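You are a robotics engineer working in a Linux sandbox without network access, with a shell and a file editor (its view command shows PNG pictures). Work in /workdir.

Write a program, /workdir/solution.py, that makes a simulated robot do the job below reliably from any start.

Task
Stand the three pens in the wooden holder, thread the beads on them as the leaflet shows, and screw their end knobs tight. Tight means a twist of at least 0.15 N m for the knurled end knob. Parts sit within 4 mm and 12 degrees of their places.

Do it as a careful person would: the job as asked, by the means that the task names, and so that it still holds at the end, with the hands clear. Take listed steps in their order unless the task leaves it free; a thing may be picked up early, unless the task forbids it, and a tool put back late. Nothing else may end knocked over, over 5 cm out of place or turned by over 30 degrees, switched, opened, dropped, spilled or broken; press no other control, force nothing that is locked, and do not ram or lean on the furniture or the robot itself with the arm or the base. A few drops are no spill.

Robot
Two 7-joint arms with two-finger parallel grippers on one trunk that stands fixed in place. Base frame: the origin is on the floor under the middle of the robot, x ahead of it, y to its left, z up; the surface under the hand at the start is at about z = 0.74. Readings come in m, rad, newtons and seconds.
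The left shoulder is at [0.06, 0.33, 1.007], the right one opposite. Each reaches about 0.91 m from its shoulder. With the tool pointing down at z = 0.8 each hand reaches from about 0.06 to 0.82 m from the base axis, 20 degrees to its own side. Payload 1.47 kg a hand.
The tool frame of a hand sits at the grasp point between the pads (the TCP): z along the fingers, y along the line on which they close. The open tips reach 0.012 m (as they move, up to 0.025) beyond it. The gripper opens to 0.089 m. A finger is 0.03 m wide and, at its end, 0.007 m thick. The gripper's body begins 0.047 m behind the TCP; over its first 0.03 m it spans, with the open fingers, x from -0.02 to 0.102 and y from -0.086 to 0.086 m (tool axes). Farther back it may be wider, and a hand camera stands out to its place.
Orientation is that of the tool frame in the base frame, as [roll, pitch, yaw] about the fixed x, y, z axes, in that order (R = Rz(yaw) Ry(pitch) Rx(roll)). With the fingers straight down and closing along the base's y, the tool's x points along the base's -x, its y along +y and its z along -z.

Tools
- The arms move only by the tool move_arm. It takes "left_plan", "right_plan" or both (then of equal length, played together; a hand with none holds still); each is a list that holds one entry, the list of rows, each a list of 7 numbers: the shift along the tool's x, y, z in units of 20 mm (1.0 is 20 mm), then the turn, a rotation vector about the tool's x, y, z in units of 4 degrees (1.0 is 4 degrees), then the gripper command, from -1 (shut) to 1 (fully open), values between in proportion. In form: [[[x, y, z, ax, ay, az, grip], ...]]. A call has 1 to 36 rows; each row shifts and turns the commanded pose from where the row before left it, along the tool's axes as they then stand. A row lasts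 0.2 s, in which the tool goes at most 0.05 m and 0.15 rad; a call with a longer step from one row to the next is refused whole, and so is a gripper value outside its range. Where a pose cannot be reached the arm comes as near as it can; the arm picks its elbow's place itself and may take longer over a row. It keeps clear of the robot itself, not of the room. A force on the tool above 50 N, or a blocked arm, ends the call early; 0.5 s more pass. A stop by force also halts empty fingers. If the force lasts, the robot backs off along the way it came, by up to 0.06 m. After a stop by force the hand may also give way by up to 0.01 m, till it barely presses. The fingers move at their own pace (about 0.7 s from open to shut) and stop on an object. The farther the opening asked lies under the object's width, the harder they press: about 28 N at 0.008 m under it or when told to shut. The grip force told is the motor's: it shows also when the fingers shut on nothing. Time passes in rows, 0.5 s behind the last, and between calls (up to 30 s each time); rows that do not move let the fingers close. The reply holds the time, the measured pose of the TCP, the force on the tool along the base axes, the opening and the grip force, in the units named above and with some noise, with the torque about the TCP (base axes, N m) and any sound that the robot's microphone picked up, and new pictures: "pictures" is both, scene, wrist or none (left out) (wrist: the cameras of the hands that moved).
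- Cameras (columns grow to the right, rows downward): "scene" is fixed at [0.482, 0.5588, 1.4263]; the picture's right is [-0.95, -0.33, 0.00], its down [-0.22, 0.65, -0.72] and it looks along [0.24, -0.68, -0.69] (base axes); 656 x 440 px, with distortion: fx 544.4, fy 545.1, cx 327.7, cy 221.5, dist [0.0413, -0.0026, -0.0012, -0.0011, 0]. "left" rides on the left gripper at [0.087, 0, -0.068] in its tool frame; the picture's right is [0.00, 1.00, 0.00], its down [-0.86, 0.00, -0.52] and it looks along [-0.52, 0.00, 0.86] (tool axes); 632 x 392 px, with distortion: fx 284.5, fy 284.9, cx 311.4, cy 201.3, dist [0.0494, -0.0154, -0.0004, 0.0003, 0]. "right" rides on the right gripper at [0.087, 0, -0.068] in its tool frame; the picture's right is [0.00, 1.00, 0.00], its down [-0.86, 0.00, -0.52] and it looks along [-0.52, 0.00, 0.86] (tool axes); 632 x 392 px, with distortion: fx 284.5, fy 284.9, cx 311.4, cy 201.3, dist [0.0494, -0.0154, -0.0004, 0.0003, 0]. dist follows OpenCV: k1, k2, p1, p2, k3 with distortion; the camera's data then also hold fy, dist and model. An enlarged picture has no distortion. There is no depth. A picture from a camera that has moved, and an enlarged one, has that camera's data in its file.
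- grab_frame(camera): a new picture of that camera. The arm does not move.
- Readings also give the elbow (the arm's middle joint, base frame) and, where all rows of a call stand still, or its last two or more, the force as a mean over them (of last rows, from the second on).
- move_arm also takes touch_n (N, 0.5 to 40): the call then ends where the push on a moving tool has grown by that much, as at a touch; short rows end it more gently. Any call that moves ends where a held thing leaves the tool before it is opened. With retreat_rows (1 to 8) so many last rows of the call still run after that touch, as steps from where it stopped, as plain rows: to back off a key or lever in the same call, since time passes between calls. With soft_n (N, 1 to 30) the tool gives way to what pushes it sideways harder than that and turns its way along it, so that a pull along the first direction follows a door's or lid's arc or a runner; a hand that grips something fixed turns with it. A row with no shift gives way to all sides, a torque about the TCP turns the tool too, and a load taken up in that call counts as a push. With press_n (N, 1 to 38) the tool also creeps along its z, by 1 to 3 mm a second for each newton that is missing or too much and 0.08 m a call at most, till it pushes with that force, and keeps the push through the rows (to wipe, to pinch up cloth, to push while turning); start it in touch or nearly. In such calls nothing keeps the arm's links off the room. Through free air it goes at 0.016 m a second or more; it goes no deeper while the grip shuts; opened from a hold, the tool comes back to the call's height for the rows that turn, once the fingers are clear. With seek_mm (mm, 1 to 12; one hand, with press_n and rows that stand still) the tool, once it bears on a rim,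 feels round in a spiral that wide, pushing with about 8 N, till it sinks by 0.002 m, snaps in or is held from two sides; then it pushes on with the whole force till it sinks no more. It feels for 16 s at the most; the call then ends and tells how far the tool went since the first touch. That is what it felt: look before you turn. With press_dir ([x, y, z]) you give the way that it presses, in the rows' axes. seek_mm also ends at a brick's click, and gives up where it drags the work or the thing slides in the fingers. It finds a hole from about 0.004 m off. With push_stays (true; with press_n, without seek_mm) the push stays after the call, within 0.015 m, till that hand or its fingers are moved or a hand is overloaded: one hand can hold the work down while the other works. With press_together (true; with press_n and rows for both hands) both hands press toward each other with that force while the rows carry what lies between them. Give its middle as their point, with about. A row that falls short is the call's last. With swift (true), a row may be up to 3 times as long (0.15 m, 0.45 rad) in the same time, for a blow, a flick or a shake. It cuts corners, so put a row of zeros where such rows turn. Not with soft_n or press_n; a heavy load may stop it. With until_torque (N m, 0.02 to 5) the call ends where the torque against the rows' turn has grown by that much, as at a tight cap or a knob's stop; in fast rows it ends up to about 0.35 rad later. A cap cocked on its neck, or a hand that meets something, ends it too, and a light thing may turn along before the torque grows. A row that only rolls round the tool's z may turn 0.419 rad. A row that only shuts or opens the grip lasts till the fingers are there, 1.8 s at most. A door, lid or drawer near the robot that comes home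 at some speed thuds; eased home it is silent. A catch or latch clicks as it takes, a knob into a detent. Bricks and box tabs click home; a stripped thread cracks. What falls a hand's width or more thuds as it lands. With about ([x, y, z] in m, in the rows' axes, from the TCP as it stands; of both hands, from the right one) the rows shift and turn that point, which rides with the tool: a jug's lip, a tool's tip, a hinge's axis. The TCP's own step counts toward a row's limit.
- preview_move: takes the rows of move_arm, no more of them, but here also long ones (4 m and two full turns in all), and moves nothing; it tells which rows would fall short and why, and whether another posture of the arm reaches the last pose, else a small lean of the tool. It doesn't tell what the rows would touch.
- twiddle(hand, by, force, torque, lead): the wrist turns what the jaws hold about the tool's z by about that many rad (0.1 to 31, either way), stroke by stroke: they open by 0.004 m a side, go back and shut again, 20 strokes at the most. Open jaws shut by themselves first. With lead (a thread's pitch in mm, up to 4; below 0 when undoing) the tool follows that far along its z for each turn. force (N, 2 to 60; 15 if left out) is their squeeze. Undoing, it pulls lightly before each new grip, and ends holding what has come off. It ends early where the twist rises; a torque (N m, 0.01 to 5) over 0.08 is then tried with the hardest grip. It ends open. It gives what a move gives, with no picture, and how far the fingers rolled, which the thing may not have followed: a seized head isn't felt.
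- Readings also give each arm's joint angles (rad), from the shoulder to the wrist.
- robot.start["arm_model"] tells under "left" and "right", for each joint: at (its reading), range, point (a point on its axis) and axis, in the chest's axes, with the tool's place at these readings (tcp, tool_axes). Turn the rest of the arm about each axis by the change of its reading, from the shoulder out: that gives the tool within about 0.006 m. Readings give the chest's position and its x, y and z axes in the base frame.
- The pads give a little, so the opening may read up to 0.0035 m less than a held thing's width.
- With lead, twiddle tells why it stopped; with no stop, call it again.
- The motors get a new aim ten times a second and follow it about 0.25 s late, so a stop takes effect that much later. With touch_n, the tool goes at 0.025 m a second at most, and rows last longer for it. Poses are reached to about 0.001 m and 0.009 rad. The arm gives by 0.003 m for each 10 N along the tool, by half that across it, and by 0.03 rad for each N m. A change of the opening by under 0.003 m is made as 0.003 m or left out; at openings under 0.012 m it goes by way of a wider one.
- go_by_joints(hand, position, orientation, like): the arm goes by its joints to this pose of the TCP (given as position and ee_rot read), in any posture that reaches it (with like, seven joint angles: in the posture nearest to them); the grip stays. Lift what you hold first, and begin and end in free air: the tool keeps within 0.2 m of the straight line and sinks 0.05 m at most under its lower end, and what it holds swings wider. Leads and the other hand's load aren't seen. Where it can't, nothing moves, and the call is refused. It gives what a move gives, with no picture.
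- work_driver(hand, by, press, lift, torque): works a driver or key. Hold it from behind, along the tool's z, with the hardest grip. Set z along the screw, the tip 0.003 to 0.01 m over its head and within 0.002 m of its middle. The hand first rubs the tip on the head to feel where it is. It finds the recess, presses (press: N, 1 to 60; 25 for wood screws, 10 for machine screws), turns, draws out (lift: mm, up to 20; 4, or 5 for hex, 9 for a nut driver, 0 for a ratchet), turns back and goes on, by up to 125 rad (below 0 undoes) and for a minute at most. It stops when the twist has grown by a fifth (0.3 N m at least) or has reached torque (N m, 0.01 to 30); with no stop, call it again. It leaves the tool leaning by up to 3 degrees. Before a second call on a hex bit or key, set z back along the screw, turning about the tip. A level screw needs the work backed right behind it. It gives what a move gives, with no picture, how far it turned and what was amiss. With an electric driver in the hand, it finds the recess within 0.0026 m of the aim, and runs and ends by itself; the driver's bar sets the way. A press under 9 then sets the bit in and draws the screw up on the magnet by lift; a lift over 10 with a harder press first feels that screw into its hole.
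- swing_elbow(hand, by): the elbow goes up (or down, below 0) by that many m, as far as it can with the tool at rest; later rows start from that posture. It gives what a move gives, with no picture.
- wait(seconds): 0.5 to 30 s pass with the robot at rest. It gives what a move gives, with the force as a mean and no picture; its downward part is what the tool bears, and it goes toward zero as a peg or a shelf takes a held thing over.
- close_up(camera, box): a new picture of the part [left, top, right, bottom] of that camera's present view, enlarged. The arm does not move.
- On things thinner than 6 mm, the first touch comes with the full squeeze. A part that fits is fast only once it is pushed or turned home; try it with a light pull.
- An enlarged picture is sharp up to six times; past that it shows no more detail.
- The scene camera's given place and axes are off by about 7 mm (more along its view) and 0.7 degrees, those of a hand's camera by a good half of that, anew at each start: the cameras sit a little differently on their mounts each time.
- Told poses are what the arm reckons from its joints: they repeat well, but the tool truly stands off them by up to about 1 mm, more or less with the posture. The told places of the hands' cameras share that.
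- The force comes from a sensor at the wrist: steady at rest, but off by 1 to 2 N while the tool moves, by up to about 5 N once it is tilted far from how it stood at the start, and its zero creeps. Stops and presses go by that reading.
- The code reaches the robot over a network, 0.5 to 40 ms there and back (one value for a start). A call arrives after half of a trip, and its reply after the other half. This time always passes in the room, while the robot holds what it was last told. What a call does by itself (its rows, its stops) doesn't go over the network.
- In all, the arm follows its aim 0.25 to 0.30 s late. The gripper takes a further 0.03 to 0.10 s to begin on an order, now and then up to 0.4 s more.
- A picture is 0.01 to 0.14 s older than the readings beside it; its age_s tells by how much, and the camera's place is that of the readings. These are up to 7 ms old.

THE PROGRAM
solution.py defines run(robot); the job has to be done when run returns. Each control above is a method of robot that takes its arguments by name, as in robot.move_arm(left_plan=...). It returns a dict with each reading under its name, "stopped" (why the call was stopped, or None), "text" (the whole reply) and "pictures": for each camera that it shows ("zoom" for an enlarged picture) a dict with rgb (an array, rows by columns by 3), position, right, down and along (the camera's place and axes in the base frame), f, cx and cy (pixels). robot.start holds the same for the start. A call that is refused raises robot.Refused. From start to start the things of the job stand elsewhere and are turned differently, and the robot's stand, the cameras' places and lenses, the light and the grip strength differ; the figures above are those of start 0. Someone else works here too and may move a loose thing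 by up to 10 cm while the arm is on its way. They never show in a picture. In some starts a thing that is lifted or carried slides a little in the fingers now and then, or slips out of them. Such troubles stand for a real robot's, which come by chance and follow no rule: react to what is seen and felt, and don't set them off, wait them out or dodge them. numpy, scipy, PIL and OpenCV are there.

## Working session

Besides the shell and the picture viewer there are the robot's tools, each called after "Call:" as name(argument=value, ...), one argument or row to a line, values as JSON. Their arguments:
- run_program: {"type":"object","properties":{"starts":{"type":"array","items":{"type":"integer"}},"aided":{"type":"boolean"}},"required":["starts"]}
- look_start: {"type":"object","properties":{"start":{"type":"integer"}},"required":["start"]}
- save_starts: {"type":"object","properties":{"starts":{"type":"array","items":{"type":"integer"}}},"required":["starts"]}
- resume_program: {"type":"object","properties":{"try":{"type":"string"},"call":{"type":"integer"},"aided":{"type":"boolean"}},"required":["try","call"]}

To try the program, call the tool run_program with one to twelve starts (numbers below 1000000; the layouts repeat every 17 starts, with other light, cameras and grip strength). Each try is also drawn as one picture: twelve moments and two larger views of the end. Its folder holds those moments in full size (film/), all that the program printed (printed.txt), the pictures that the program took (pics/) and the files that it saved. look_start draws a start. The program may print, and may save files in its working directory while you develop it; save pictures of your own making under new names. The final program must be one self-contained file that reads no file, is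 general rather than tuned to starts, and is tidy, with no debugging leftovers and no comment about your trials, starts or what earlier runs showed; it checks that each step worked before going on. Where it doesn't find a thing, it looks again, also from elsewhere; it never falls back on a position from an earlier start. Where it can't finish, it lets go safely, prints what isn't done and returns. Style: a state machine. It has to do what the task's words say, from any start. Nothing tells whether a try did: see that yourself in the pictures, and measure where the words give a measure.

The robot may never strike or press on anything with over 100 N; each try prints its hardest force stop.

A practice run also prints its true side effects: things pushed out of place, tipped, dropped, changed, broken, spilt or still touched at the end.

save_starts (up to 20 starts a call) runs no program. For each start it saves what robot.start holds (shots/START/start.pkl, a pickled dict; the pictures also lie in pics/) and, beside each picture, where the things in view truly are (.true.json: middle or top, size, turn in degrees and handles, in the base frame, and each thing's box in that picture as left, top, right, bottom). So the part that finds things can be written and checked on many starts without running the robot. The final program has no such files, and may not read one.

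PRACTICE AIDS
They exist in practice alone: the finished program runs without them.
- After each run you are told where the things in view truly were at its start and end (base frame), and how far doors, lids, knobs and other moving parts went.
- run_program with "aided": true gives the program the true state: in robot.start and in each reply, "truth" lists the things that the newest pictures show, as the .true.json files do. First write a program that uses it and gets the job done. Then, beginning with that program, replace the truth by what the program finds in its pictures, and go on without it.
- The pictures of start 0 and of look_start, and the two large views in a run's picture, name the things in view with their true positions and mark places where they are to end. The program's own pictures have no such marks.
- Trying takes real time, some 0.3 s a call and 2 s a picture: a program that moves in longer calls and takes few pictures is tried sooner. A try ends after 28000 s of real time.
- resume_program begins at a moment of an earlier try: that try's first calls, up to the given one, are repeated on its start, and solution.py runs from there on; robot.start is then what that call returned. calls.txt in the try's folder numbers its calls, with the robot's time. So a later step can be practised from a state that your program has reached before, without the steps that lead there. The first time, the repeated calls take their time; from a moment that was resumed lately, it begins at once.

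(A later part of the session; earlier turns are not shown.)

```bash
cd /workdir && cat dev/p3_holder.py dev/p4_parts.py
```

```text
# ------------------------------------------------------------------ the holder
# Its pose is the middle of its top, with x along the row of holes.

TABLE = 0.74
HOLDER_SIZE = np.array([170, 75, 42]) * MM
HOLDER_TOP = TABLE + HOLDER_SIZE[2]
HOLES = {k: np.array([k * 56 * MM, 0.0, -1.2 * MM]) for k in (-1, 0, 1)}
DESK = np.array([0.28, -0.62]), np.array([0.95, 0.55])      # where things are looked for

TINTS = {'table': (0.0, 0.0), 'wood': (0.19, 0.28), 'grey': (-0.1, -0.21), 'white': (-0.06, -0.15),
         'pink': (0.5, -0.14), 'teal': (-1.2, -0.62), 'purple': (0.34, -0.67), 'red': (1.1, 0.26),
         'orange': (0.52, 0.81), 'yellow': (0.12, 1.15), 'green': (-0.7, 0.17), 'blue': (-0.62, -0.82)}


def likeness(tint, colour):
    """From 0 to 1: how much these tints look like that colour, in light or in shade."""
    wanted = np.array(TINTS[colour], np.float32)
    size = norm(wanted)
    stronger = tint[..., 1:] @ wanted / size - size
    aside = tint[..., 1:] @ wanted[::-1].dot([[1, 0], [0, -1]]).astype(np.float32) / size
    like = np.exp(-0.5 * (stronger / (0.03 + 0.3 * size)) ** 2 - 0.5 * (aside / (0.04 + 0.11 * size)) ** 2)
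    return (like * (tint[..., 0] > (-0.7 if colour == 'white' else -1.7))).astype(np.float32)


def hole_outline(eye):
    corners = hexagon(12.4 * MM)
    return [line('hole', 0.85 * corners[i - 1] + 0.15 * corners[i], 0.15 * corners[i - 1] + 0.85 * corners[i], 4)
            for i in range(6)]


def holder_outline(eye):
    x, y, _ = HOLDER_SIZE / 2
    edges = []
    for sign in (1, -1):
        edges.append(line('side', [sign * (8 * MM - x), sign * y, 0], [sign * (x - 8 * MM), sign * y, 0], 30))
        edges.append(line('end', [sign * x, sign * (y - 8 * MM), 0], [sign * x, sign * (8 * MM - y), 0], 20))
    return edges


def holder_corners(holder, grow=0.0, z=0.0):
    x, y, _ = HOLDER_SIZE / 2 + grow
    return holder([[x, y, z], [-x, y, z], [-x, -y, z], [x, -y, z]])


def spot_holder(view):
    """The holder's rough pose from the patch of wood colour, or None."""
    plan = Plan(view, HOLDER_TOP, *DESK, step=2 * MM)
    wood = (likeness(plan.tint, 'wood') > 0.25) & plan.seen
    vote = np.where(wood, 1.0, -0.6 * plan.seen).astype(np.float32)
    rough = plan.point(np.unravel_index(cv2.blur(vote, (35, 35)).argmax(), vote.shape)[::-1])
    shift = (view.eye - rough) * HOLDER_SIZE[2] / (view.eye[2] - TABLE)
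    best = 0.0, None
    for yaw in np.arange(0, 180, 3) * DEG:
        top = holder_corners(upright([0, 0, 0], yaw))
        shape = polygon((141, 141), np.vstack([top, top + shift])[:, :2] / plan.step + 70)
        score = cv2.filter2D(vote, -1, shape, borderType=cv2.BORDER_CONSTANT) / shape.sum()
        if score.max() > best[0]:
            best = score.max(), upright(plan.point(np.unravel_index(score.argmax(), score.shape)[::-1]), yaw)
    return best[1] if best[0] > 0.6 else None


def fit_holder(view, holder, reach=8 * MM):
    """The holder's pose from the edges of its top, or None if it is not about there."""
    pose, _ = search(view, holder_outline, holder, spread(8, 8, 0.01, 0.01, 0.1), reach, behind_fingers)
    fit = Fit([view], holder_outline, pose, spread(5, 5, 0.3, 0.05, 4), behind_fingers, reaches=(10, 7, 4, 3, 2))
    if min(fit.support.get('side', 0), fit.support.get('end', 0)) < 0.45:
        return None
    return upright(at_height(fit.pose.p, HOLDER_TOP), bearing(fit.pose.R[:, 0]))


def sight_holes(view, holder):
    """The pixel of each empty hole that this view shows."""
    found = {}
    for k, hole in HOLES.items():
        pose, match = search(view, hole_outline, holder * Pose(hole), spread(9, 9, 0.01, 0.01, 0.01), 20 * MM,
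                             behind_fingers)
        fit = Fit([view], hole_outline, pose, spread(2, 2, 15, 0.01, 5), behind_fingers, reaches=(4, 3, 2))
        if fit.share > 0.7 and fit.count == 24:
            found[k] = view.project(fit.pose.p)
    return found


def calibrate(views, holder):
    """How the camera sits on its mount, the holder's pose, and the miss that is left (m)."""
    sightings = [(view, HOLES[k], uv) for view in views for k, uv in sight_holes(view, holder).items()]
    if len(sightings) < 7:
        return None
    unsure = np.r_[spread(4, 4, 6, 0.5, 0.5), spread(20, 20, 0.7, 0.05, 10)]

    def unpack(x):
        return Pose([0, 0, 0]).nudged((x * unsure)[:6]), holder.nudged((x * unsure)[6:])

    def misses(x):
        fix, pose = unpack(x)
        return np.concatenate([(view.pixels((view.told * fix).local(pose(hole))) - uv) / view.scale(pose.p)
                               for view, hole, uv in sightings])

    best = least_squares(lambda x: np.r_[misses(x) / (0.25 * MM), 0.7 * x], np.zeros(12), loss='soft_l1').x
    return (*unpack(best), float(np.percentile(np.abs(misses(best)), 80)))


def lettering(view, holder, side):
    """How much print there is on the long face at that side (1 or -1) of the holder."""
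    x, z = np.meshgrid(np.arange(-60, 60, 0.5) * MM, np.arange(-34, -8, 0.5) * MM)
    face = holder(np.stack([x, np.full_like(x, side * HOLDER_SIZE[1] / 2), z], -1))
    tone = view.tint(sample(view.blurred(1.1), view.project(face)))[..., 0]
    ink = cv2.morphologyEx(cv2.GaussianBlur(tone, (0, 0), 1), cv2.MORPH_BLACKHAT, np.ones((1, 13), np.uint8))
    return float(np.percentile(ink, 95))


# ------------------------------------------------------------------ beads and knobs
# Their pose is their middle, with z along the bore.

BEAD_COLOURS = ('white', 'pink', 'red', 'orange', 'yellow', 'green', 'blue')
PART_HEIGHT = 16 * MM
TRAY_FLOOR = TABLE + 4 * MM
PETAL_CENTRE = 0.517        # a petal is a circle around this share of the flower's radius


class Turned:
    """The outline of a bead or knob, from its profile (radius, z) and the rings on it, in mm."""

    def __init__(self, profile, rings, petals=0):
        profile = np.array(profile, float) * MM
        self.rings, self.petals = rings, petals
        self.radius = profile[:, 0].max()
        steps = np.linspace(0, len(profile) - 1, 25)
        radius, z = (np.interp(steps, np.arange(len(profile)), column)[:, None] for column in profile.T)
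        a = np.arange(180) * 2 * DEG
        if petals:
            off = wrap(a, 2 * np.pi / petals)
            radius = radius * (PETAL_CENTRE * np.cos(off) + np.sqrt((1 - PETAL_CENTRE) ** 2 - (PETAL_CENTRE * np.sin(off)) ** 2))
        self.surface = np.stack([radius * np.cos(a), radius * np.sin(a), z + 0 * a], -1).reshape(-1, 3)

    def __call__(self, eye):
        edges = [self.silhouette(eye)]
        for name, radius, z, widest in self.rings:
            if angle_between(eye - UP * z * MM, UP * z) < widest * DEG:
                edges.append(ring(name, radius * MM, z * MM, 20))
        return edges

    def silhouette(self, eye, sectors=100):
        seen = self.surface @ frame_along(eye)
        flat = seen[:, :2] / (norm(eye) - seen[:, 2:])
        sector = (np.arctan2(flat[:, 1], flat[:, 0]) / (2 * np.pi) * sectors + sectors).astype(int) % sectors
        order = np.lexsort((np.linalg.norm(flat, axis=1), sector))
        rim = self.surface[order[np.r_[np.diff(sector[order]) > 0, True]]]
        return 'rim', rim[::2], unit(np.roll(rim, -1, 0) - np.roll(rim, 1, 0))[::2]

    def standing(self):
        return [turn(UP * yaw) for yaw in (np.arange(6) * 12 * DEG if self.petals else [0.0])]

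    def toppled(self):
        """Every other way in which it may have come to rest."""
        tilts = {ROUND: (30, 50, 70, 90), FLOWER: (90,), KNOB: (90, 135, 180)}[self]
        return [frame_along(heading(yaw) * np.sin(tilt * DEG) + UP * np.cos(tilt * DEG), UP) @ spin
                for tilt in tilts for yaw in np.arange(16 if tilt < 180 else 1) * 22.5 * DEG
                for spin in self.standing()[::3]]


def both_ends(*rings):
    return [(name, radius, end * z, widest) for end in (1, -1) for name, radius, z, widest in rings]


BORE = both_ends(('mouth', 3.35, 8.0, 70), ('bore', 2.12, 6.85, 40))
ROUND = Turned([(9.5 * np.cos(a), 9.5 * np.sin(a)) for a in np.linspace(-1, 1, 25)],
               BORE + both_ends(('flat', 5.27, 8.0, 70)))
FLOWER = Turned([(7.75, -8), (11.13, -6), (11.6, -3), (11.94, 0), (11.6, 3), (11.13, 6), (7.75, 8)], BORE, petals=5)
KNOB = Turned([(6.3, -8), (6.9, -7.4), (6.9, 2.85), (6.7, 4.05), (2.96, 8)],
              [('flat', 2.96, 8, 70), ('shoulder', 6.7, 4.05, 45)])


def peaks(score, least, apart, count=5):
    """The (row, column) of the highest tops of a map."""
    tops = np.argwhere((score >= cv2.dilate(score, np.ones((apart, apart), np.uint8))) & (score > least))
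    return sorted(tops, key=lambda top: -score[tuple(top)])[:count]


def colour_spots(view, colour):
    """Where there are patches of that colour of about a bead's size."""
    plan = Plan(view, TRAY_FLOOR + 10 * MM, *DESK, step=2 * MM)
    r = np.hypot(*np.mgrid[-11:12, -11:12]) * plan.step
    disc, around = r < 8.5 * MM, (r > 16 * MM) & (r < 22 * MM)
    kernel = (disc / disc.sum() - 2 * around / around.sum()).astype(np.float32)
    score = cv2.filter2D(likeness(plan.tint, colour) * plan.seen, -1, kernel)
    return [plan.point(top[::-1]) for top in peaks(score, 0.15, 11)]


def outline_spots(view, shape, orientations):
    """Where in an enlarged picture the shape's outline matches."""
    z = TRAY_FLOOR + PART_HEIGHT / 2
    middle = view.on_level(view.size / 2, z)
    shrink = int(np.clip(round(view.scale(middle) * 0.4 * MM), 1, 3))
    maps = [Trace(view, shape, Pose(middle, axes)).match_map(view.size[0] / 2, shrink) for axes in orientations]
    shifts = maps[0][1]
    tops = peaks(np.max([total for total, _ in maps], 0), 0.22, int(view.scale(middle) * 16 * MM / shrink))
    return [view.on_level(view.size / 2 + shifts[top[::-1]], z) for top in tops]


def fit_resting(view, shape, point, orientations, reach=7 * MM):
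    """The best fit of a shape that rests near that point in one of these orientations."""
    starts = [search(view, shape, Pose(point, axes), spread(5, 5, 5, 0.01, 0.01), reach, behind_fingers)
              for axes in orientations]
    starts.sort(key=lambda start: -start[1])
    tilt = 1.0 if orientations[0][2, 2] > 0.99 else 10.0
    fits = [Fit([view], shape, Pose(view.on_level(view.project(pose.p), point[2]), pose.R),
                spread(3, 3, 3, tilt, 10 if shape.petals else 0.01), behind_fingers) for pose, _ in starts[:4]]
    return max(fits, key=lambda fit: fit.share * (fit.count > 25))


def colour_at(view, point):
    """The name of the colour of the bead at that point."""
    facing = Pose(point, frame_along(view.eye - point))
    points = np.vstack([ring('', radius * MM, 0.0, 16)[1] for radius in (4, 5.5, 7)])
    tint = np.median(view.tint(sample(view.blurred(1.1), view.project(facing(points))[None])[0]), 0)
    likes = {colour: float(likeness(tint, colour)) for colour in BEAD_COLOURS}
    print('      tint', tint, max(likes, key=likes.get), round(max(likes.values()), 2))  #DBG
    return max(likes, key=likes.get) if max(likes.values()) > 0.001 else None


def identify(view, shape, point):
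    """The pose of the part near that point if it has that shape, be it standing or toppled."""
    rivals = (KNOB, ROUND) if shape is KNOB else (ROUND, FLOWER)
    fits = [(rival, fit_resting(view, rival, point, rival.standing())) for rival in rivals]
    if max(fit.share for _, fit in fits) < 0.75:
        fits += [(rival, fit_resting(view, rival, point, rival.toppled())) for rival in rivals]
    best, fit = max(fits, key=lambda pair: pair[1].share)
    print('   candidate', point, [round(f.share, 2) for _, f in fits], fit.pose.p, fit.pose.axis)  #DBG
    return fit.pose if best is shape and fit.share > 0.55 else None


# ------------------------------------------------------------------ pens
# A pen's pose is its tip, with z towards the rod and two corners of the barrel along y.

PEN_COLOURS = ('pink', 'teal', 'purple')        # left to right, seen from the holder's lettered side
BARREL = 13 * MM, 82 * MM
COLLAR_TOP = 86 * MM
PEN_LENGTH = 140 * MM
PEN_SEATED = TABLE + 6 * MM         # height of the tip in the holder
PEN_ON_RAILS = TABLE + 18 * MM      # height of its axis


def pen_outline(eye):
    corners = hexagon(12 * MM)
    facing = [np.dot(eye - corners[i], corners[i] + corners[i - 1]) > 0 for i in range(6)]
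    edges = flanks('rod', 1.5 * MM, COLLAR_TOP + 8 * MM, PEN_LENGTH - 2 * MM, eye, 7)
    for i in range(6):
        if facing[i] != facing[(i + 1) % 6]:
            edges.append(line('barrel', corners[i] + UP * (BARREL[0] + 2 * MM), corners[i] + UP * BARREL[1], 20))
        if facing[i]:
            for z, shrink in ((BARREL[0] - MM, 0.85), (BARREL[1], 1.0)):
                edges.append(line('end', shrink * corners[i - 1] + UP * z, shrink * corners[i] + UP * z, 3))
    if eye[2] > COLLAR_TOP + 10 * MM:
        edges.append(ring('collar', 5.6 * MM, COLLAR_TOP, 12))
    for side in (1, -1):
        across = heading(bearing(eye) + side * np.pi / 2)
        edges.append(line('cone', across * 0.6 * MM, across * 4.4 * MM + UP * 10 * MM, 5))
    return edges


def pen_spots(view, colour):
    """Middle and direction of each barrel-sized patch of that colour."""
    plan = Plan(view, PEN_ON_RAILS, *DESK, step=2 * MM)
    like = np.sqrt(likeness(plan.tint, colour)) * plan.seen
    rows, columns = np.mgrid[-26:27, -26:27] * plan.step
    yaws, scores = np.arange(0, 180, 4) * DEG, []
    for yaw in yaws:
        along = np.abs(columns * np.cos(yaw) + rows * np.sin(yaw))
        across = np.abs(rows * np.cos(yaw) - columns * np.sin(yaw))
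        inside = (along < 35 * MM) & (across < 6.5 * MM)
        around = (along < 48 * MM) & (across < 20 * MM) & ((along > 38 * MM) | (across > 10 * MM))
        scores.append(cv2.filter2D(like, -1, (inside / inside.sum() - 2 * around / around.sum()).astype(np.float32)))
    return [(plan.point(top[::-1]), yaws[np.argmax(scores, 0)[tuple(top)]])
            for top in peaks(np.max(scores, 0), 0.25, 25, 3)]


def lying_pen(middle, yaw):
    return Pose(middle - heading(yaw) * np.mean(BARREL), frame_along(heading(yaw), UP))


def fit_lying_pen(view, pen):
    pose, _ = search(view, pen_outline, pen, spread(0.01, 6, 6, 0.01, 0.01), 8 * MM, behind_fingers)
    return Fit([view], pen_outline, pose, [6 * MM, 4 * MM, 4 * MM, 4 * DEG, 1.5 * DEG, 2 * DEG], behind_fingers,
               reaches=(10, 7, 4, 3, 2))


def pen_colour(view, pen):
    """Which pen's colour the barrel has."""
    points = pen(np.outer(np.linspace(0.02, 0.075, 12), UP))
    tint = np.median(view.tint(sample(view.blurred(1.1), view.project(points)[None])[0]), 0)
    return min(PEN_COLOURS, key=lambda colour: norm(tint[1:] - TINTS[colour]))


def fit_standing_pen(view, pen):
    def hidden(view, points):
        return behind_fingers(view, points) | (points[:, 2] < HOLDER_TOP + 2 * MM)

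    pose, _ = search(view, pen_outline, pen, spread(3, 3, 3, 0.01, 0.01), 5 * MM, hidden)
    return Fit([view], pen_outline, pose, spread(1.5, 1.5, 4, 1, 4), hidden, prior=pen)


def rod_outline(eye, length):
    """The top `length` of a rod, in axes at its top."""
    edges = [ring('top', 0.85 * MM, 0.0, 12), ring('edge', 1.5 * MM, -0.7 * MM, 10, bearing(eye) + np.pi / 2, np.pi)]
    return edges + flanks('rod', 1.5 * MM, -length, -1.5 * MM, eye, 10)
```

```bash
cd /workdir && cat dev/p5_hand.py dev/harness.py dev/build.py
```

```text
# ------------------------------------------------------------------ a hand

FULL_OPENING = 0.0889
FINGERTIP = 0.024       # how far the nearly shut fingers reach past the TCP
MAX_ROWS = 36
ARM_LENGTH = 0.649      # shoulder to wrist, stretched
WRIST_BACK = 0.247      # from the TCP back to the wrist, along the tool
WRIST_ASIDE = 0.076     # and across the tool
CAMERA_BLOCK = (0.0, 0.104, -1, 0.028, -0.1, -0.047)
BODY_BLOCK = (-0.055, 0.055, -1, 0.055, -0.26, -0.083)


class Trouble(Exception):
    """A step did not go as planned; the state machine looks again and starts it anew."""


class Hand:
    """One arm with its gripper and camera."""

    def __init__(self, robot, name):
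        self.robot, self.name = robot, name
        self.side = 1 if name == 'left' else -1
        start = robot.start
        chest = Pose(start['chest position'], np.transpose(start['chest axes']))
        self.shoulder = chest(start['arm_model'][name]['point'][0])
        self.reading = start
        self.aim = self.pose
        self.opening = FULL_OPENING
        self.held = None                # pose of the held thing in the tool's axes
        self.unsure = False             # it has slid so that this pose is not known
        self.fix = Pose([0, 0, 0])
        self.blank = View(start['pictures'][name])
        self.table = self.blank.table
        self.mount_samples = []
        self.view_of(start['pictures'][name])

    # readings

    def read(self, what):
        return self.reading[f'{self.name}_{what}']

    @property
    def pose(self):
        return Pose(self.read('position'), Rotation.from_euler('xyz', self.read('ee_rot')).as_matrix())

    @property
    def width(self):
        return self.read('grip_width')

    @property
    def holding(self):
        return self.opening == 0 and self.width > 8 * MM

    def call(self, control, **arguments):
        try:
            self.reading = getattr(self.robot, control)(**arguments)
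        except self.robot.Refused as refusal:
            raise Trouble(f'{control} was refused: {refusal}')
        return self.reading['stopped']

    # camera

    @property
    def mount(self):
        return CAMERA_MOUNT.nudged(np.median(self.mount_samples, 0))

    def view_of(self, picture):
        if len(self.mount_samples) < 25:
            seen = (self.pose * CAMERA_MOUNT).inverse() * View(picture).told
            self.mount_samples.append(np.r_[seen.p, rotvec(seen.R)])
        return View(picture, self.fix, self.mount, self.table, self.width)

    def look(self, point=None, span=None):
        """A picture; with `point`, enlarged so that it is about `span` high around that point."""
        if point is None:
            return self.view_of(self.robot.grab_frame(camera=self.name)['pictures'][self.name])
        local = (self.pose * self.mount * self.fix).local(point)
        size = self.blank.size
        zoom = np.clip(size[1] * max(local[2], 0.02) / (self.blank.focal[1] * span), 1.05, 6)
        half = np.round(size / zoom / 2)
        middle = np.clip(np.round(self.blank.pixels(local)), half, size - half)
        box = [int(v) for v in np.r_[middle - half, middle + half]]
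        return self.view_of(self.robot.close_up(camera=self.name, box=box)['pictures']['zoom'])

    def viewpoint(self, point, azimuth, distance, right=0.0, down=-0.3, pitch=0.0):
        """A tool pose in reach that shows `point` at that distance and that place in the picture."""
        for more in np.arange(0, 56, 5) * DEG:
            axes = tool_axes(azimuth, pitch + more)
            pose = Pose(point - axes @ CAMERA_MOUNT(np.array([right, down, 1.0]) * distance), axes)
            if self.can_reach(pose):
                return pose
        return None

    # reach

    def stretch(self, pose):
        """The length of arm that this pose needs."""
        to_shoulder = pose.local(self.shoulder) + [0, 0, WRIST_BACK]
        return float(np.hypot(to_shoulder[2], norm(to_shoulder[:2]) - WRIST_ASIDE))

    def outward(self, point):
        return bearing(point - self.shoulder)

    def twist(self, pose):
        """How far the camera's side is turned from the way that the arm points."""
        return wrap(bearing(np.cross(pose.R[:, 1], -UP)) - self.outward(pose([0, 0, -WRIST_BACK / 2])))

    def azimuth(self, pose):
        """The camera's side, counted so that the last joint never passes its end."""
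        return self.outward(pose([0, 0, -WRIST_BACK / 2])) + self.twist(pose)

    def can_reach(self, pose, spare=8 * MM):
        return 0.24 < self.stretch(pose) < ARM_LENGTH - spare and abs(self.twist(pose)) < 140 * DEG

    def raised(self, pose, z):
        """The pose at that height or above, drawn in as far as the arm's length asks."""
        if pose.p[2] >= z:
            return pose
        pose = Pose(at_height(pose.p, z), pose.R)
        while self.stretch(pose) > ARM_LENGTH - 3 * MM:
            pose = pose.shifted(-2 * MM * heading(self.outward(pose([0, 0, -WRIST_BACK]))))
        return pose

    def clearance(self, pose, points, opening=None):
        """The least distance between the hand at that pose and the points (x, y, z, radius)."""
        half = (self.opening if opening is None else opening) / 2
        blocks = [(-FINGER_HALF_WIDTH, FINGER_HALF_WIDTH, half + inner, half + outer, low, high)
                  for inner, outer, low, high in FINGER_BLOCKS]
        blocks += [(-0.022, 0.022, -1, half + 0.045, -0.085, -0.047), CAMERA_BLOCK, BODY_BLOCK]
        if self.holding:
            blocks.append((-0.012, 0.012, -1, 0.012, 0.0, 0.03))
        local = pose.local(points[:, :3])[:, None]
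        local[..., 1] = np.abs(local[..., 1])
        blocks = np.array(blocks)
        outside = np.maximum(np.maximum(blocks[:, ::2] - local, local - blocks[:, 1::2]), 0)
        return float((np.linalg.norm(outside, axis=-1) - points[:, 3:]).min())

    # motion

    def path(self, stops, step):
        """Poses from the present aim through the stops, one for each row."""
        poses = [self.aim]
        for end in stops:
            start = poses[-1]
            a0, a1 = self.azimuth(start), self.azimuth(end)
            lean0, lean1 = turn(-UP * a0) @ start.R, turn(-UP * a1) @ end.R
            lean = rotvec(lean0.T @ lean1)
            count = max(1, int(np.ceil(max(norm(end.p - start.p) / step, np.hypot(a1 - a0, norm(lean)) / 0.12))))
            poses += [Pose(start.p + t * (end.p - start.p), turn(UP * (a0 + t * (a1 - a0))) @ lean0 @ turn(t * lean))
                      for t in np.arange(1, count + 1) / count]
        return poses

    def send(self, steps, **options):
        grip = float(np.clip(2 * self.opening / FULL_OPENING - 1, -1, 1))
        rows = [[float(v) for v in np.r_[step.p / 0.02, rotvec(step.R) / (4 * DEG), grip]] for step in steps]
        return self.call('move_arm', **{f'{self.name}_plan': [rows]}, **options)

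    def move(self, *stops, step=0.03, settle=1, **options):
        """Go through the poses; gives the reason if the move was stopped on the way."""
        poses = self.path(stops, step)
        poses += poses[-1:] * settle
        for first in range(0, len(poses) - 1, MAX_ROWS):
            batch = poses[first:first + MAX_ROWS + 1]
            stopped = self.send([a.inverse() * b for a, b in zip(batch, batch[1:])], **options)
            error = batch[-1].inverse() * self.pose
            astray = 'press_n' not in options and (norm(error.p) > 6 * MM or norm(rotvec(error.R)) > 3 * DEG)
            if stopped or astray:
                self.aim = self.pose
                return stopped or 'the pose is out of reach'
            self.aim = batch[-1]
        if 'press_n' in options:
            self.aim = self.pose
        elif 'touch_n' not in options:
            self.aim = self.aim.nudged(0.3 * np.r_[error.p, rotvec(error.R)])
        return None

    def go(self, *stops, **options):
        """A move that has to arrive."""
        stopped = self.move(*stops, **options)
        if stopped:
            raise Trouble(f'{self.name} arm: {stopped}')

    def roll(self, angle, step=0.4, **options):
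        """Turn about the tool's own axis, clockwise from behind; gives the turn and why it ended early."""
        before = self.azimuth(self.aim)
        count = min(int(np.ceil(abs(angle) / step)), MAX_ROWS)
        stopped = self.send([upright([0, 0, 0], angle / count)] * count, **options)
        self.aim = self.pose if stopped else self.aim * upright([0, 0, 0], angle)
        return before - self.azimuth(self.aim), stopped

    def lift_elbow(self, limit=0.43):
        """Swing the elbow back up once it has strayed out to the side or in to the trunk."""
        if not 0.2 < self.read('elbow')[1] * self.side < limit:
            was = self.read('elbow')  #DBG
            self.call('swing_elbow', hand=self.name, by=0.15)
            print('   elbow', self.name, was, self.read('elbow'), (self.pose.p - self.aim.p) / MM)  #DBG
            self.aim = self.pose

    def grip(self, opening):
        self.opening = opening
        self.send([Pose([0, 0, 0])])

    def back_off(self, distance):
        self.go(self.aim * Pose([0, 0, -distance]), step=0.012)

    def rise(self, z):
        self.go(self.raised(self.aim, z), step=0.012)


# ---- dev recorder
import pickle as _pk, sys as _sys, traceback as _tb
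np.set_printoptions(precision=3, suppress=True, linewidth=200)
class Rec:
    def __init__(s,robot): s._r=robot; s.start=robot.start; s.Refused=robot.Refused; s.log=[]; s.n=0; s.job=None; s.margin={}; s.snaps={}
    def __getattr__(s,name):
        f=getattr(s._r,name)
        def g(**k):
            r=f(**k); s.n+=1
            if s.job:
                fr=_sys._getframe(1); st=[]
                while fr:
                    if isinstance(fr.f_locals.get('self'),Job) and fr.f_code.co_name not in('run','<genexpr>','<listcomp>'): st.append(fr.f_code.co_name)
                    fr=fr.f_back
                tag='/'.join(st[::-1])
                for c,p in (r.get('pictures') or {}).items():
                    h=getattr(s.job,k.get('camera',c),s.job.hand); p=dict(p); p['rgb']=cv2.imencode('.jpg',p['rgb'],[1,97,cv2.IMWRITE_JPEG_SAMPLING_FACTOR,cv2.IMWRITE_JPEG_SAMPLING_FACTOR_444])[1]
                    P=lambda q: q and (q.p,q.R); part=s.job.part
                    s.log.append(dict(tag=tag,n=s.n,cam=h.name,pic=p,truth=r.get('truth'),fix=P(h.fix),mount=P(h.mount),table=h.table,width=h.width,held=P(h.held),holder=P(s.job.holder),part=part and part.name,pose=part and P(part.pose),hole=part and part.hole))
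                for hn in ('left','right'):
                    if hn+'_joint angles' in r:
                        q=np.array(r[hn+'_joint angles']); rg=np.array(s.job.robot_start['arm_model'][hn]['range']); m=np.minimum(q-rg[:,0],rg[:,1]-q)
                        ey=abs(r[hn+'_elbow'][1])
                        if ey>s.margin.get(hn+' elbow',(0,))[0]: s.margin[hn+' elbow']=(round(ey,3),s.n,tag)
                        if m.min()<s.margin.get(hn,(9,))[0]: s.margin[hn]=(round(float(m.min()),2),'q%d'%(m.argmin()+1),s.n,tag)
            if r.get('stopped'):
                if 'as was asked' not in r['stopped'] and 'amount asked' not in r['stopped']: print('   [call %d %s stopped: %s]'%(s.n,name,r['stopped']))
            elif 'out of reach' in r['text']: print('   [call %d %s]'%(s.n,[l for l in r['text'].split('\n') if 'out of reach' in l]))
            for l in r['text'].split('\n'):
                if 'sound' in l.lower() and 'no sound' not in l.lower() and name!='close_up' and name!='grab_frame': print('   [call %d %s]'%(s.n,l[:150]))
            return r
        return g
def _snap(job,state):
    hs=[{k:v for k,v in h.__dict__.items() if k not in('robot','blank','reading')} for h in job.hands]
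    def enc(o):
        if isinstance(o,Pose): return ('Pose',o.p,o.R)
        if isinstance(o,View): return None
        if isinstance(o,Turned): return ('Shape',[ROUND,FLOWER,KNOB].index(o))
        if isinstance(o,Hand): return ('Hand',o.name)
        if isinstance(o,Part): return ('Part',o.name)
        if isinstance(o,dict): return {k:enc(v) for k,v in o.items()}
        if isinstance(o,list): return [enc(v) for v in o]
        return o
    return dict(state=state.__name__,hands=enc(hs),parts=[enc(p.__dict__) for p in job.parts],job=enc({k:v for k,v in job.__dict__.items() if k not in('left','right','hands','parts','robot_start') and not callable(v) or isinstance(v,Pose)}))
def _restore(job,sn):
    def dec(o):
        if isinstance(o,tuple) and o and isinstance(o[0],str):
            if o[0]=='Pose': return Pose(o[1],o[2])
            if o[0]=='Shape': return [ROUND,FLOWER,KNOB][o[1]]
            if o[0]=='Hand': return getattr(job,o[1])
            if o[0]=='Part': return [p for p in job.parts if p.name==o[1]][0]
        if isinstance(o,dict): return {k:dec(v) for k,v in o.items()}
        if isinstance(o,list): return [dec(v) for v in o]
        return o
    for h,d in zip(job.hands,sn['hands']): h.__dict__.update(dec(d))
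    by={p.name:p for p in job.parts}; job.parts=[by[d['name']] for d in sn['parts']]
    for p,d in zip(job.parts,sn['parts']): p.__dict__.update(dec(d))
    job.__dict__.update(dec(sn['job'])); return getattr(job,sn['state'])
def run(robot):
    rec=Rec(robot); state=None; now=robot.start
    if RESUME:
        old=_pk.loads(__import__('zlib').decompress(__import__('base64').b64decode(RESUME))); rec.start=old['start']; rec.n=old['n']
        for c in ('left','right'): rec.start['pictures'][c]['rgb']=np.zeros((392,632,3),np.uint8)
    job=Job(rec); job.robot_start=rec.start; rec.job=job
    if RESUME:
        state=_restore(job,old['snap'])
        r=rec.wait(seconds=0.5)
        for h in job.hands: h.reading=r
    def wrapped(name):
        f=getattr(job,name)
        def g():
            rec.snaps[rec.n]=_snap(job,f); print('== %d %s %s t=%.0f'%(rec.n,name,job.part.name if job.part else '',max(h.reading['clock'] for h in job.hands))); return f()
        g.__name__=name; return g
    for name in STATES: 
        if hasattr(job,name): setattr(job,name,wrapped(name))
    try: job.run(state and getattr(job,state.__name__))
    except Exception: print(_tb.format_exc()[-900:])
    print('margins',rec.margin,'t',max(h.reading['clock'] for h in job.hands))
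    _pk.dump(dict(start=rec.start,log=rec.log,snaps=rec.snaps),open('log.pkl','wb'))
STATES='survey find_holder fetch_holder calibrate find_part pick_pen stand_pen pick_turned thread_bead lay_down start_knob run_down tighten_knob recover give_up finish'.split()
def rounded(d): return {str(k):round(v,2) for k,v in sorted(d.items())}
"""build.py final | dev [run call] [extra.py]"""
import sys,os,re,pickle,zlib,base64
os.chdir('/workdir')
src=''.join(open('dev/'+f).read() for f in sorted(os.listdir('dev')) if re.match(r'p\d_.*\.py$',f))
a=sys.argv[1:]
if a[0]=='final': src=''.join(l for l in src.splitlines(True) if '#DBG' not in l)
if a[0]=='dev':
    extra=[x for x in a if x.endswith('.py')]; a=[x for x in a if x not in extra]
    src+=open('dev/harness.py').read()
    res=''
    if len(a)>1:
        d=pickle.load(open(f'runs/{a[1]}/log.pkl','rb')); n=int(a[2]); st=dict(d['start']); st.pop('truth',None)
        st['pictures']={c:{k:v for k,v in st['pictures'][c].items() if k!='rgb'} for c in ('left','right')}
        res=base64.b64encode(zlib.compress(pickle.dumps(dict(start=st,n=n,snap=d['snaps'][n])))).decode()
    src+=f'RESUME={res!r}\n'
    for x in extra: src+=open(x).read()
open('solution.py','w').write(src); compile(src,'solution.py','exec'); print(len(src.split('\n')),'lines')
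```

```bash
cd /workdir && cat dev/p6_bench.py
```

```text
# ------------------------------------------------------------------ the leaflet

BEAD_LAYERS = ((ROUND, 'round', ('white', 'orange', 'green')),
               (FLOWER, 'flower', ('red', 'white', 'yellow')),
               (ROUND, 'round', ('yellow', 'blue', 'pink')))
ROD_TOP = PEN_SEATED + PEN_LENGTH
STACK_FOOT = PEN_SEATED + COLLAR_TOP


class Part:
    """One step of the leaflet: what goes into or onto which hole. A pen has no shape or layer."""

    def __init__(self, name, colour, hole, shape=None, layer=None):
        self.name, self.colour, self.hole, self.shape, self.layer = name, colour, hole, shape, layer
        self.pose = None            # where it was last seen lying
        self.view = None            # and the picture of that
        self.near = None            # where to look for it first
        self.blocked = []           # azimuths at which the fingers met something beside it
        self.misses = 0             # how often it has missed its rod
        self.turned = 0.0           # how far a knob has been run down
        self.placed = False
        self.done = False

    @property
    def seat(self):
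        """The height of a threaded part's middle."""
        return STACK_FOOT + (self.layer + 0.5) * PART_HEIGHT


def leaflet_steps():
    pens = list(zip(HOLES, PEN_COLOURS))
    parts = [Part(f'{colour} pen', colour, hole) for hole, colour in pens]
    for layer, (shape, kind, colours) in enumerate(BEAD_LAYERS):
        parts += [Part(f'{colour} {kind} bead', colour, hole, shape, layer) for hole, colour in zip(HOLES, colours)]
    return parts + [Part(f'knob of the {colour} pen', 'grey', hole, KNOB, 3) for hole, colour in pens]


# ------------------------------------------------------------------ the bench

WORK_SPOT = upright([0.415, 0.02, HOLDER_TOP], 16 * DEG)
LOW_TRAVEL = TABLE + 0.065
GRIP_DEPTH = 18 * MM        # how far past the TCP a bead's or knob's middle is held
OVERHEAD = 0.062            # with the hand this far back, its camera looks almost straight down on a thing
PLAY = 5 * MM               # between an open finger and the thing


class Bench:
    """What the robot knows of the table, and how its hands look at it and get about on it."""

    def __init__(self, robot):
        self.left, self.right = self.hands = Hand(robot, 'left'), Hand(robot, 'right')
        self.hand = self.left
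        self.parts = leaflet_steps()
        self.holder = None
        self.holder_lost = False

    def other(self, hand):
        return self.left if hand is self.right else self.right

    @property
    def row(self):
        """The direction of the holder's row of holes, away from the robot."""
        return wrap(bearing(self.holder.R[:, 0]), np.pi)

    def on_axis(self, part, z):
        return at_height(self.holder(HOLES[part.hole]), z)

    # ---- getting about

    def obstacles(self):
        """Points (x, y, z, radius) that cover the holder and what stands in it."""
        grid = np.mgrid[-85:86:10, -37.5:38:12.5, -30:1:15].reshape(3, -1).T * MM
        points = [np.c_[self.holder(grid), np.zeros(len(grid))]]
        for part in self.parts:
            if part.placed and part.shape:
                points.append([[*self.on_axis(part, part.seat), part.shape.radius]])
            elif part.placed:
                points.append([[*self.on_axis(part, z), 8 * MM if z < STACK_FOOT - 5 * MM else 3 * MM]
                               for z in np.arange(HOLDER_TOP, ROD_TOP, 5 * MM)])
        return np.vstack(points)

    def use(self, hand):
        """Let that hand work, with the other one out of its way."""
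        self.park(self.other(hand))
        self.hand = hand

    def park(self, hand):
        spot = Pose([0.46, 0.34 * hand.side, 0.96], tool_axes(-25 * DEG * hand.side, 10 * DEG))
        if norm(hand.aim.p - spot.p) > 0.02:
            self.travel(hand, spot)

    def travel(self, hand, target, floor=LOW_TRAVEL):
        """Go to the pose by the lowest way that keeps clear of the holder and the pens."""
        if target is None:
            raise Trouble('the place is out of reach')
        hand.lift_elbow()
        obstacles = self.obstacles() if self.holder else None
        for z in np.arange(floor, 0.98, 0.015):
            stops = hand.raised(hand.aim, z), hand.raised(target, z), target
            if obstacles is None:
                break
            gaps = [hand.clearance(pose, obstacles) for pose in hand.path(stops, 0.012)]
            if min(gaps) >= min(gaps[0], gaps[-1], 0.022) - MM:
                break
        hand.go(*stops)

    def come_sideways(self, hand, point, azimuth):
        """Go to the point with the fingers down, then raise them halfway towards the azimuth.

        Turning first and raising afterwards leaves the wrist above the hand, clear of the table.
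        """
        self.travel(hand, Pose(point, tool_axes(azimuth)))
        hand.lift_elbow(0.38)
        hand.go(Pose(point, tool_axes(azimuth, 45 * DEG)))

    def clear_spot(self, hand, wanted, size, shifts):
        """The pose nearest to the wanted one at which a patch of that size is bare table."""
        self.travel(hand, hand.viewpoint(at_height(wanted.p, TABLE), 0.0, 0.34, down=-0.22, pitch=10 * DEG))
        plan = Plan(hand.look(), TABLE, wanted.p - 0.22, wanted.p + 0.22, 2 * MM)
        busy = plan.edges() | ~plan.seen
        holder = plan.covered(np.vstack([holder_corners(self.holder, 0.02, z) for z in (0, -HOLDER_SIZE[2])]))
        busy = busy & ~holder if wanted is WORK_SPOT else busy | holder
        room = cv2.distanceTransform((~busy).astype(np.uint8), cv2.DIST_L2, 3) * plan.step
        patch = np.mgrid[-0.5:0.5:21j, -0.5:0.5:11j, 0:1].reshape(3, -1).T * [*size[:2], 0]

        def cost(shift):
            return norm(shift) + 20 * max(0.0, 0.014 - plan.at(room, wanted(patch) + shift).min())

        best = min((np.array([x, y, 0.0]) for x, y in itertools.product(*shifts)), key=cost)
        print('   spot', best, round(cost(best), 3), plan.at(room, wanted(patch) + best).min())  #DBG
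        if plan.at(room, wanted(patch) + best).min() < 2 * MM:
            raise Trouble('there is no bare place on the table')
        return wanted.shifted(best)

    # ---- the holder

    def calibrate_on_holder(self, hand, azimuth):
        """Look at the holes from several sides to learn how the camera sits; gives the pictures."""
        hand.opening = 0.02
        views = []
        for turned, distance, right in ((0, 0.28, 0), (0, 0.17, 0.6), (0, 0.17, -0.6), (-80, 0.16, 0), (80, 0.16, 0)):
            pose = hand.viewpoint(self.holder.p, azimuth + turned * DEG, distance, right)
            if pose:
                self.travel(hand, pose)
                views.append(hand.look(self.holder.p, 0.14))
        found = calibrate(views, self.holder)
        print('   calibration', hand.name, len(views), found and (found[0].p / MM, rotvec(found[0].R) / DEG, found[1].p, round(found[2] / MM, 2)))  #DBG
        if found is None or found[2] > 0.5 * MM:
            raise Trouble('the holes of the holder were not seen well')
        hand.fix, holder, _ = found
        self.holder = upright(at_height(holder.p, HOLDER_TOP), bearing(holder.R[:, 0]))
        for view in views:
            view.pose = view.told * hand.fix
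        return views

    def accept_holder(self, holder):
        """Take the new pose, keeping which end is which; gives how far the holder has moved."""
        before = self.holder or holder
        if holder.R[:, 0] @ before.R[:, 0] < 0:
            holder = holder * upright([0, 0, 0], np.pi)
        self.holder = holder
        return np.abs(holder_corners(holder) - holder_corners(before)).max()

    def track_holder(self, hand, allowed=8 * MM):
        """Bring the holder's pose up to date from where the hand is."""
        view = hand.look()
        holder = fit_holder(view, self.holder)
        if holder is None:
            rough = spot_holder(view)
            holder = rough and fit_holder(view, rough, 15 * MM)
        if holder is None:
            self.holder_lost = True
            raise Trouble('the holder is not where it was')
        moved = self.accept_holder(holder)
        if moved > 1.5 * MM: print('   holder moved', round(moved / MM, 1))  #DBG
        if moved > allowed:
            raise Trouble('the holder was moved')

    def holder_is_handy(self):
        off = np.abs(self.holder.p - WORK_SPOT.p)
        return off[0] < 0.05 and off[1] < 0.1 and abs(self.row - bearing(WORK_SPOT.R[:, 0])) < 8 * DEG

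    def plan_carry(self, spot):
        """The easiest hand, grip (in the holder's axes) and end pose to bring the holder to the spot."""
        plans = []
        for hand, end, pitch, back, flip in itertools.product(
                self.hands, (0, np.pi), np.arange(0, 46, 15) * DEG, (0, 0.02, 0.04), (0, np.pi)):
            grip = Pose(-back * heading(end) - 7 * MM * UP, tool_axes(end, pitch))
            goal = spot * upright([0, 0, 0], flip)
            poses = [self.holder * grip, goal * grip]
            if all(hand.can_reach(pose.shifted(UP * lift)) for pose in poses for lift in (0, 0.06)):
                twists = [abs(hand.twist(pose)) for pose in poses]
                cost = pitch + 25 * back + 5 * hand.stretch(poses[0]) + 0.15 * sum(np.square(twists))
                plans.append((cost, hand, grip, goal))
        if not plans:
            raise Trouble('the holder is out of reach')
        return min(plans, key=lambda plan: plan[0])[1:]

    # ---- finding parts

    def lookouts(self, part):
        """Hands and the points to look at: where the part should be, its tray, then the whole table."""
        hand = self.right if part.shape in (ROUND, FLOWER) else self.left
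        if part.near is not None:
            yield self.left if part.near[1] > 0.05 else self.right if part.near[1] < -0.05 else hand, part.near
        for x, y in ((0.65, 0.2), (0.42, 0.14), (0.66, 0.0), (0.5, 0.0), (0.55, 0.38), (0.8, 0.2)):
            for who in (hand, self.other(hand)):
                yield who, np.array([x, y * who.side, TABLE])

    def hidden_by_pens(self, view, point):
        """Whether the picture shows a standing pen or its beads in front of that point."""
        ray = unit(point - view.eye)
        tops = self.obstacles()
        tops = tops[tops[:, 3] > 0]
        return bool(np.any(np.linalg.norm(np.cross(tops[:, :3] - view.eye, ray), axis=1) < tops[:, 3] + 2 * MM))

    def see_pen(self, hand, part):
        wide = hand.look()
        for middle, yaw in pen_spots(wide, part.colour):
            if self.hidden_by_pens(wide, middle):
                continue
            view = hand.look(middle, 0.19)
            starts = [lying_pen(view.on_level(view.project(middle), z), yaw + half)
                      for half in (0, np.pi) for z in (PEN_ON_RAILS, TABLE + 7 * MM)]
            fit = max((fit_lying_pen(view, start) for start in starts), key=lambda fit: fit.share)
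            print('   candidate', middle, fit.pose.p, fit.pose.axis, rounded(fit.support))  #DBG
            if (fit.support.get('barrel', 0) > 0.5 and fit.support.get('rod', 0) > 0.3
                    and pen_colour(view, fit.pose) == part.colour):
                return fit.pose, view
        return None, None

    def knob_spots(self, hand, around):
        for x, y in ((0, 0), (-0.07, -0.12), (-0.07, 0.12), (0.07, -0.12), (0.07, 0.12)):
            view = hand.look(around + [x, y, 0], 0.15)
            for orientations in (KNOB.standing(), KNOB.toppled()):
                yield from ((view, spot) for spot in outline_spots(view, KNOB, orientations)[:3])

    def see_turned(self, hand, part, around):
        if part.shape is KNOB:
            spots = self.knob_spots(hand, around)
        else:
            wide = hand.look()
            spots = ((wide, spot) for spot in colour_spots(wide, part.colour))
        tried = []
        for source, spot in spots:
            if self.hidden_by_pens(source, spot) or any(norm(spot - old) < 5 * MM for old in tried):
                continue
            tried.append(spot)
            view = hand.look(spot, 0.08)
            pose = identify(view, part.shape, spot)
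            if pose and (part.shape is KNOB or colour_at(view, pose.p) == part.colour):
                return pose, view
        return None, None

    # ---- planning grasps

    def pen_grasp(self, hand, pen, backwards=False):
        """The tool pose on a lying pen, or None. It leans so that the wrist is high once the pen is upright."""
        on_rails = pen([0, 0, 0.05])[2] > PEN_ON_RAILS - 4 * MM
        along, depth, most = (55 * MM, 15 * MM, 12) if on_rails else (66 * MM, 20 * MM, 2)
        way = -pen.axis if backwards else pen.axis
        obstacles = self.obstacles()
        for lean in np.arange(most, -2, -1) * DEG:
            axes = tool_axes(bearing(way), np.arcsin(way[2]) - lean)
            grasp = Pose(pen([0, 0, along]) - axes[:, 2] * depth, axes)
            if hand.can_reach(grasp, 3 * MM) and hand.clearance(grasp, obstacles, 0.026) > 2 * MM:
                return grasp
        return None

    def turned_grasp(self, hand, part):
        """The best tool pose on a bead or knob, or None. A toppled one is taken by the fingers' corners."""
        pose, radius = part.pose, part.shape.radius
        usual = hand.outward(pose.p) / 2
        if pose.axis[2] > 0.9:
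            azimuths = bearing(pose.R[:, 0]) + (18 + np.arange(10) * 36) * DEG
            azimuths = azimuths if part.shape.petals else usual + np.arange(24) * 15 * DEG
            ways = itertools.product(azimuths, (0.0, 9 * MM, -9 * MM), np.array([0, 10, -10, 20]) * DEG)
        elif pose.axis[2] < -0.9:
            ways = itertools.product(usual + np.arange(12) * 30 * DEG, [-10 * MM], [0.0])
        else:
            ends = (1, -1) if part.shape is not KNOB and pose.axis[2] < 0.35 else (1,)
            ways = [(bearing(end * pose.axis), -10 * MM, 0.0) for end in ends]
        plan = Plan(part.view, pose.p[2], pose.p - 0.04, pose.p + 0.04)
        busy = plan.edges() & ~plan.covered(pose(1.25 * part.shape.surface[::23]))
        ends = np.array([[x, side * (radius + PLAY + y), FINGERTIP] for x in np.linspace(-16, 16, 17) * MM
                         for y in np.linspace(-1, 9, 6) * MM for side in (1, -1)])
        floor = pose(part.shape.surface)[:, 2].min() + 2 * MM
        obstacles, best = self.obstacles(), (np.inf, None)
        for azimuth, aside, pitch in ways:
            axes = tool_axes(azimuth, pitch)
            grasp = Pose(pose.p - axes @ [aside, 0, GRIP_DEPTH], axes)
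            lift = max(0.0, floor - grasp(ends)[:, 2].min())
            grasp = grasp * Pose([0, 0, -lift])
            cost = (0.25 * abs(wrap(azimuth - usual)) + 60 * abs(aside) + 4 * abs(pitch)
                    + 5 * plan.at(busy, grasp(ends)).mean()
                    + 2 * sum(abs(wrap(azimuth - old, np.pi)) < 25 * DEG for old in part.blocked))
            if (cost < best[0] and lift < 4 * MM and hand.can_reach(grasp)
                    and hand.clearance(grasp, obstacles, 2 * (radius + PLAY)) > 2 * MM):
                best = cost, grasp
        return best[1]

    def grasp_for(self, hand, part):
        if part.shape:
            return self.turned_grasp(hand, part)
        return self.pen_grasp(hand, part.pose) or self.pen_grasp(hand, part.pose, backwards=True)

    # ---- measuring

    def refit_pen(self, hand, part):
        fit = fit_lying_pen(hand.look(part.pose([0, 0, 0.065]), 0.15), part.pose)
        print('   pen', (fit.pose.p - part.pose.p) / MM, rounded(fit.support))  #DBG
        if fit.support.get('barrel', 0) < 0.5:
            raise Trouble(f'the {part.name} is not where it was')
        part.pose = fit.pose

    def refit_turned(self, hand, part, earlier=None):
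        """Bring a lying part's pose up to date, with an earlier picture for its height; gives the picture."""
        view = hand.look(part.pose.p, 0.04)
        standing = part.pose.axis[2] > 0.9
        fit = fit_resting(view, part.shape, part.pose.p, [part.pose.R], 4 * MM if earlier else 8 * MM)
        if earlier:
            fit = Fit([earlier, view], part.shape, fit.pose,
                      spread(2, 2, 2, 0.2 if standing else 5, 5 if part.shape.petals else 0.01), behind_fingers,
                      reaches=(12, 7, 4, 3, 2))
        print('   part', (fit.pose.p - part.pose.p) / MM, fit.pose.p / MM, rounded(fit.support))  #DBG
        if fit.share < 0.45:
            raise Trouble(f'the {part.name} is not where it was')
        part.pose = upright(fit.pose.p, bearing(fit.pose.R[:, 0])) if standing else fit.pose
        return view

    def measure_pen(self, hand, part):
        """Bring up to date how the pen lies in the fingers."""
        view = hand.look()
        was = view.tool * hand.held
        starts = [search(view, pen_outline, was.nudged([0, 0, 0, 0, 0, spin]), spread(3, 0.5, 6, 0.01, 0.01),
                         12 * MM, behind_fingers)[0] for spin in (0.0, 30 * DEG)]
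        unsure = [2 * MM, MM, 5 * MM, 0.5 * DEG, 5 * DEG, 2 * DEG]
        fit = Fit([view], pen_outline, starts[hand.width < 12.4 * MM], unsure, behind_fingers, reaches=(10, 7, 4, 3, 2))
        d = was.inverse() * fit.pose  #DBG
        print('   held pen', d.p / MM, rotvec(d.R) / DEG, rounded(fit.support), hand.width)  #DBG
        if fit.share < 0.4 or not hand.holding:
            hand.unsure = True
            raise Trouble(f'the {part.name} has slid in the fingers')
        hand.held = view.tool.inverse() * fit.pose

    def measure_turned(self, hand, part):
        """Bring up to date how the bead or knob sits in the fingers."""
        view = hand.look(hand.pose(hand.held.p), 0.04)
        was = view.tool * hand.held
        fits = []
        for tilt in np.array([0, 12, -12, 25, -25]) * DEG:
            start = Pose(was.p, turn(tilt * view.tool.R[:, 1]) @ was.R)
            pose, _ = search(view, part.shape, start, spread(2, 2, 3, 0.01, 0.01), 8 * MM, behind_fingers)
            fits.append(Fit([view], part.shape, pose, spread(1.5, 1.5, 3, 4, 5 if part.shape.petals else 0.01),
                            behind_fingers))
            if fits[-1].share > 0.72:
                break
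        fit = max(fits, key=lambda fit: fit.share)
        held = view.tool.inverse() * fit.pose
        print('   held', held.p / MM, hand.held.p / MM, held.axis, [round(f.share, 2) for f in fits], hand.width)  #DBG
        if fit.share < 0.4 or not hand.holding:
            hand.unsure = True
            raise Trouble(f'the {part.name} has slid in the fingers')
        # One picture tells the direction well and the distance poorly, so the least slide is assumed.
        ray = unit(held.p - view.tool.local(view.eye))
        slid = (held.p - hand.held.p) * [1, 0, 1]
        doubt = 1 / (1 + (0.3 + norm(np.cross(slid, ray)) / MM) ** 2)
        tilted = angle_between(held.axis, hand.held.axis) > 3.5 * DEG
        hand.held = Pose(held.p - doubt * (slid @ ray) * ray, held.R if tilted else hand.held.R)

    def see_rod(self, hand, part):
        """Where the top of the part's rod is."""
        guess = upright(self.on_axis(part, ROD_TOP))
        view = hand.look(guess.p, 0.03)

        def outline(eye):
            return rod_outline(eye, min(ROD_TOP - part.seat + PART_HEIGHT / 2, 15 * MM))

        pose, _ = search(view, outline, guess, spread(3, 3, 0.01, 0.01, 0.01), 5 * MM)
        fit = Fit([view], outline, pose, spread(1, 1, 0.1, 1, 0.01), reaches=(4, 3, 2))
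        print('   rod', (fit.pose.p - guess.p) / MM, rounded(fit.support))  #DBG
        if fit.share < 0.4:
            raise Trouble('the rod is not in sight')
        return fit.pose.p

    def see_standing(self, hand, part):
        """The pose of the pen that stands in the part's hole, or None."""
        pen = Pose(self.on_axis(part, PEN_SEATED), self.holder.R)
        fit = fit_standing_pen(hand.look(pen([0, 0, 0.085]), 0.13), pen)
        print('   standing', (fit.pose.p - pen.p) / MM, fit.pose.axis, rounded(fit.support))  #DBG
        return fit.pose if fit.support.get('barrel', 0) > 0.45 and abs(fit.pose.p[2] - PEN_SEATED) < 8 * MM else None

    def see_threaded(self, hand, part):
        """The pose of the bead or knob on its rod, or None."""
        seat = self.on_axis(part, part.seat)
        fit = fit_resting(hand.look(seat, 0.045), part.shape, seat, part.shape.standing(), 6 * MM)
        print('   threaded', (fit.pose.p - seat) / MM, rounded(fit.support))  #DBG
        return fit.pose if fit.share > 0.5 and norm(fit.pose.p - seat) < 8 * MM else None
```

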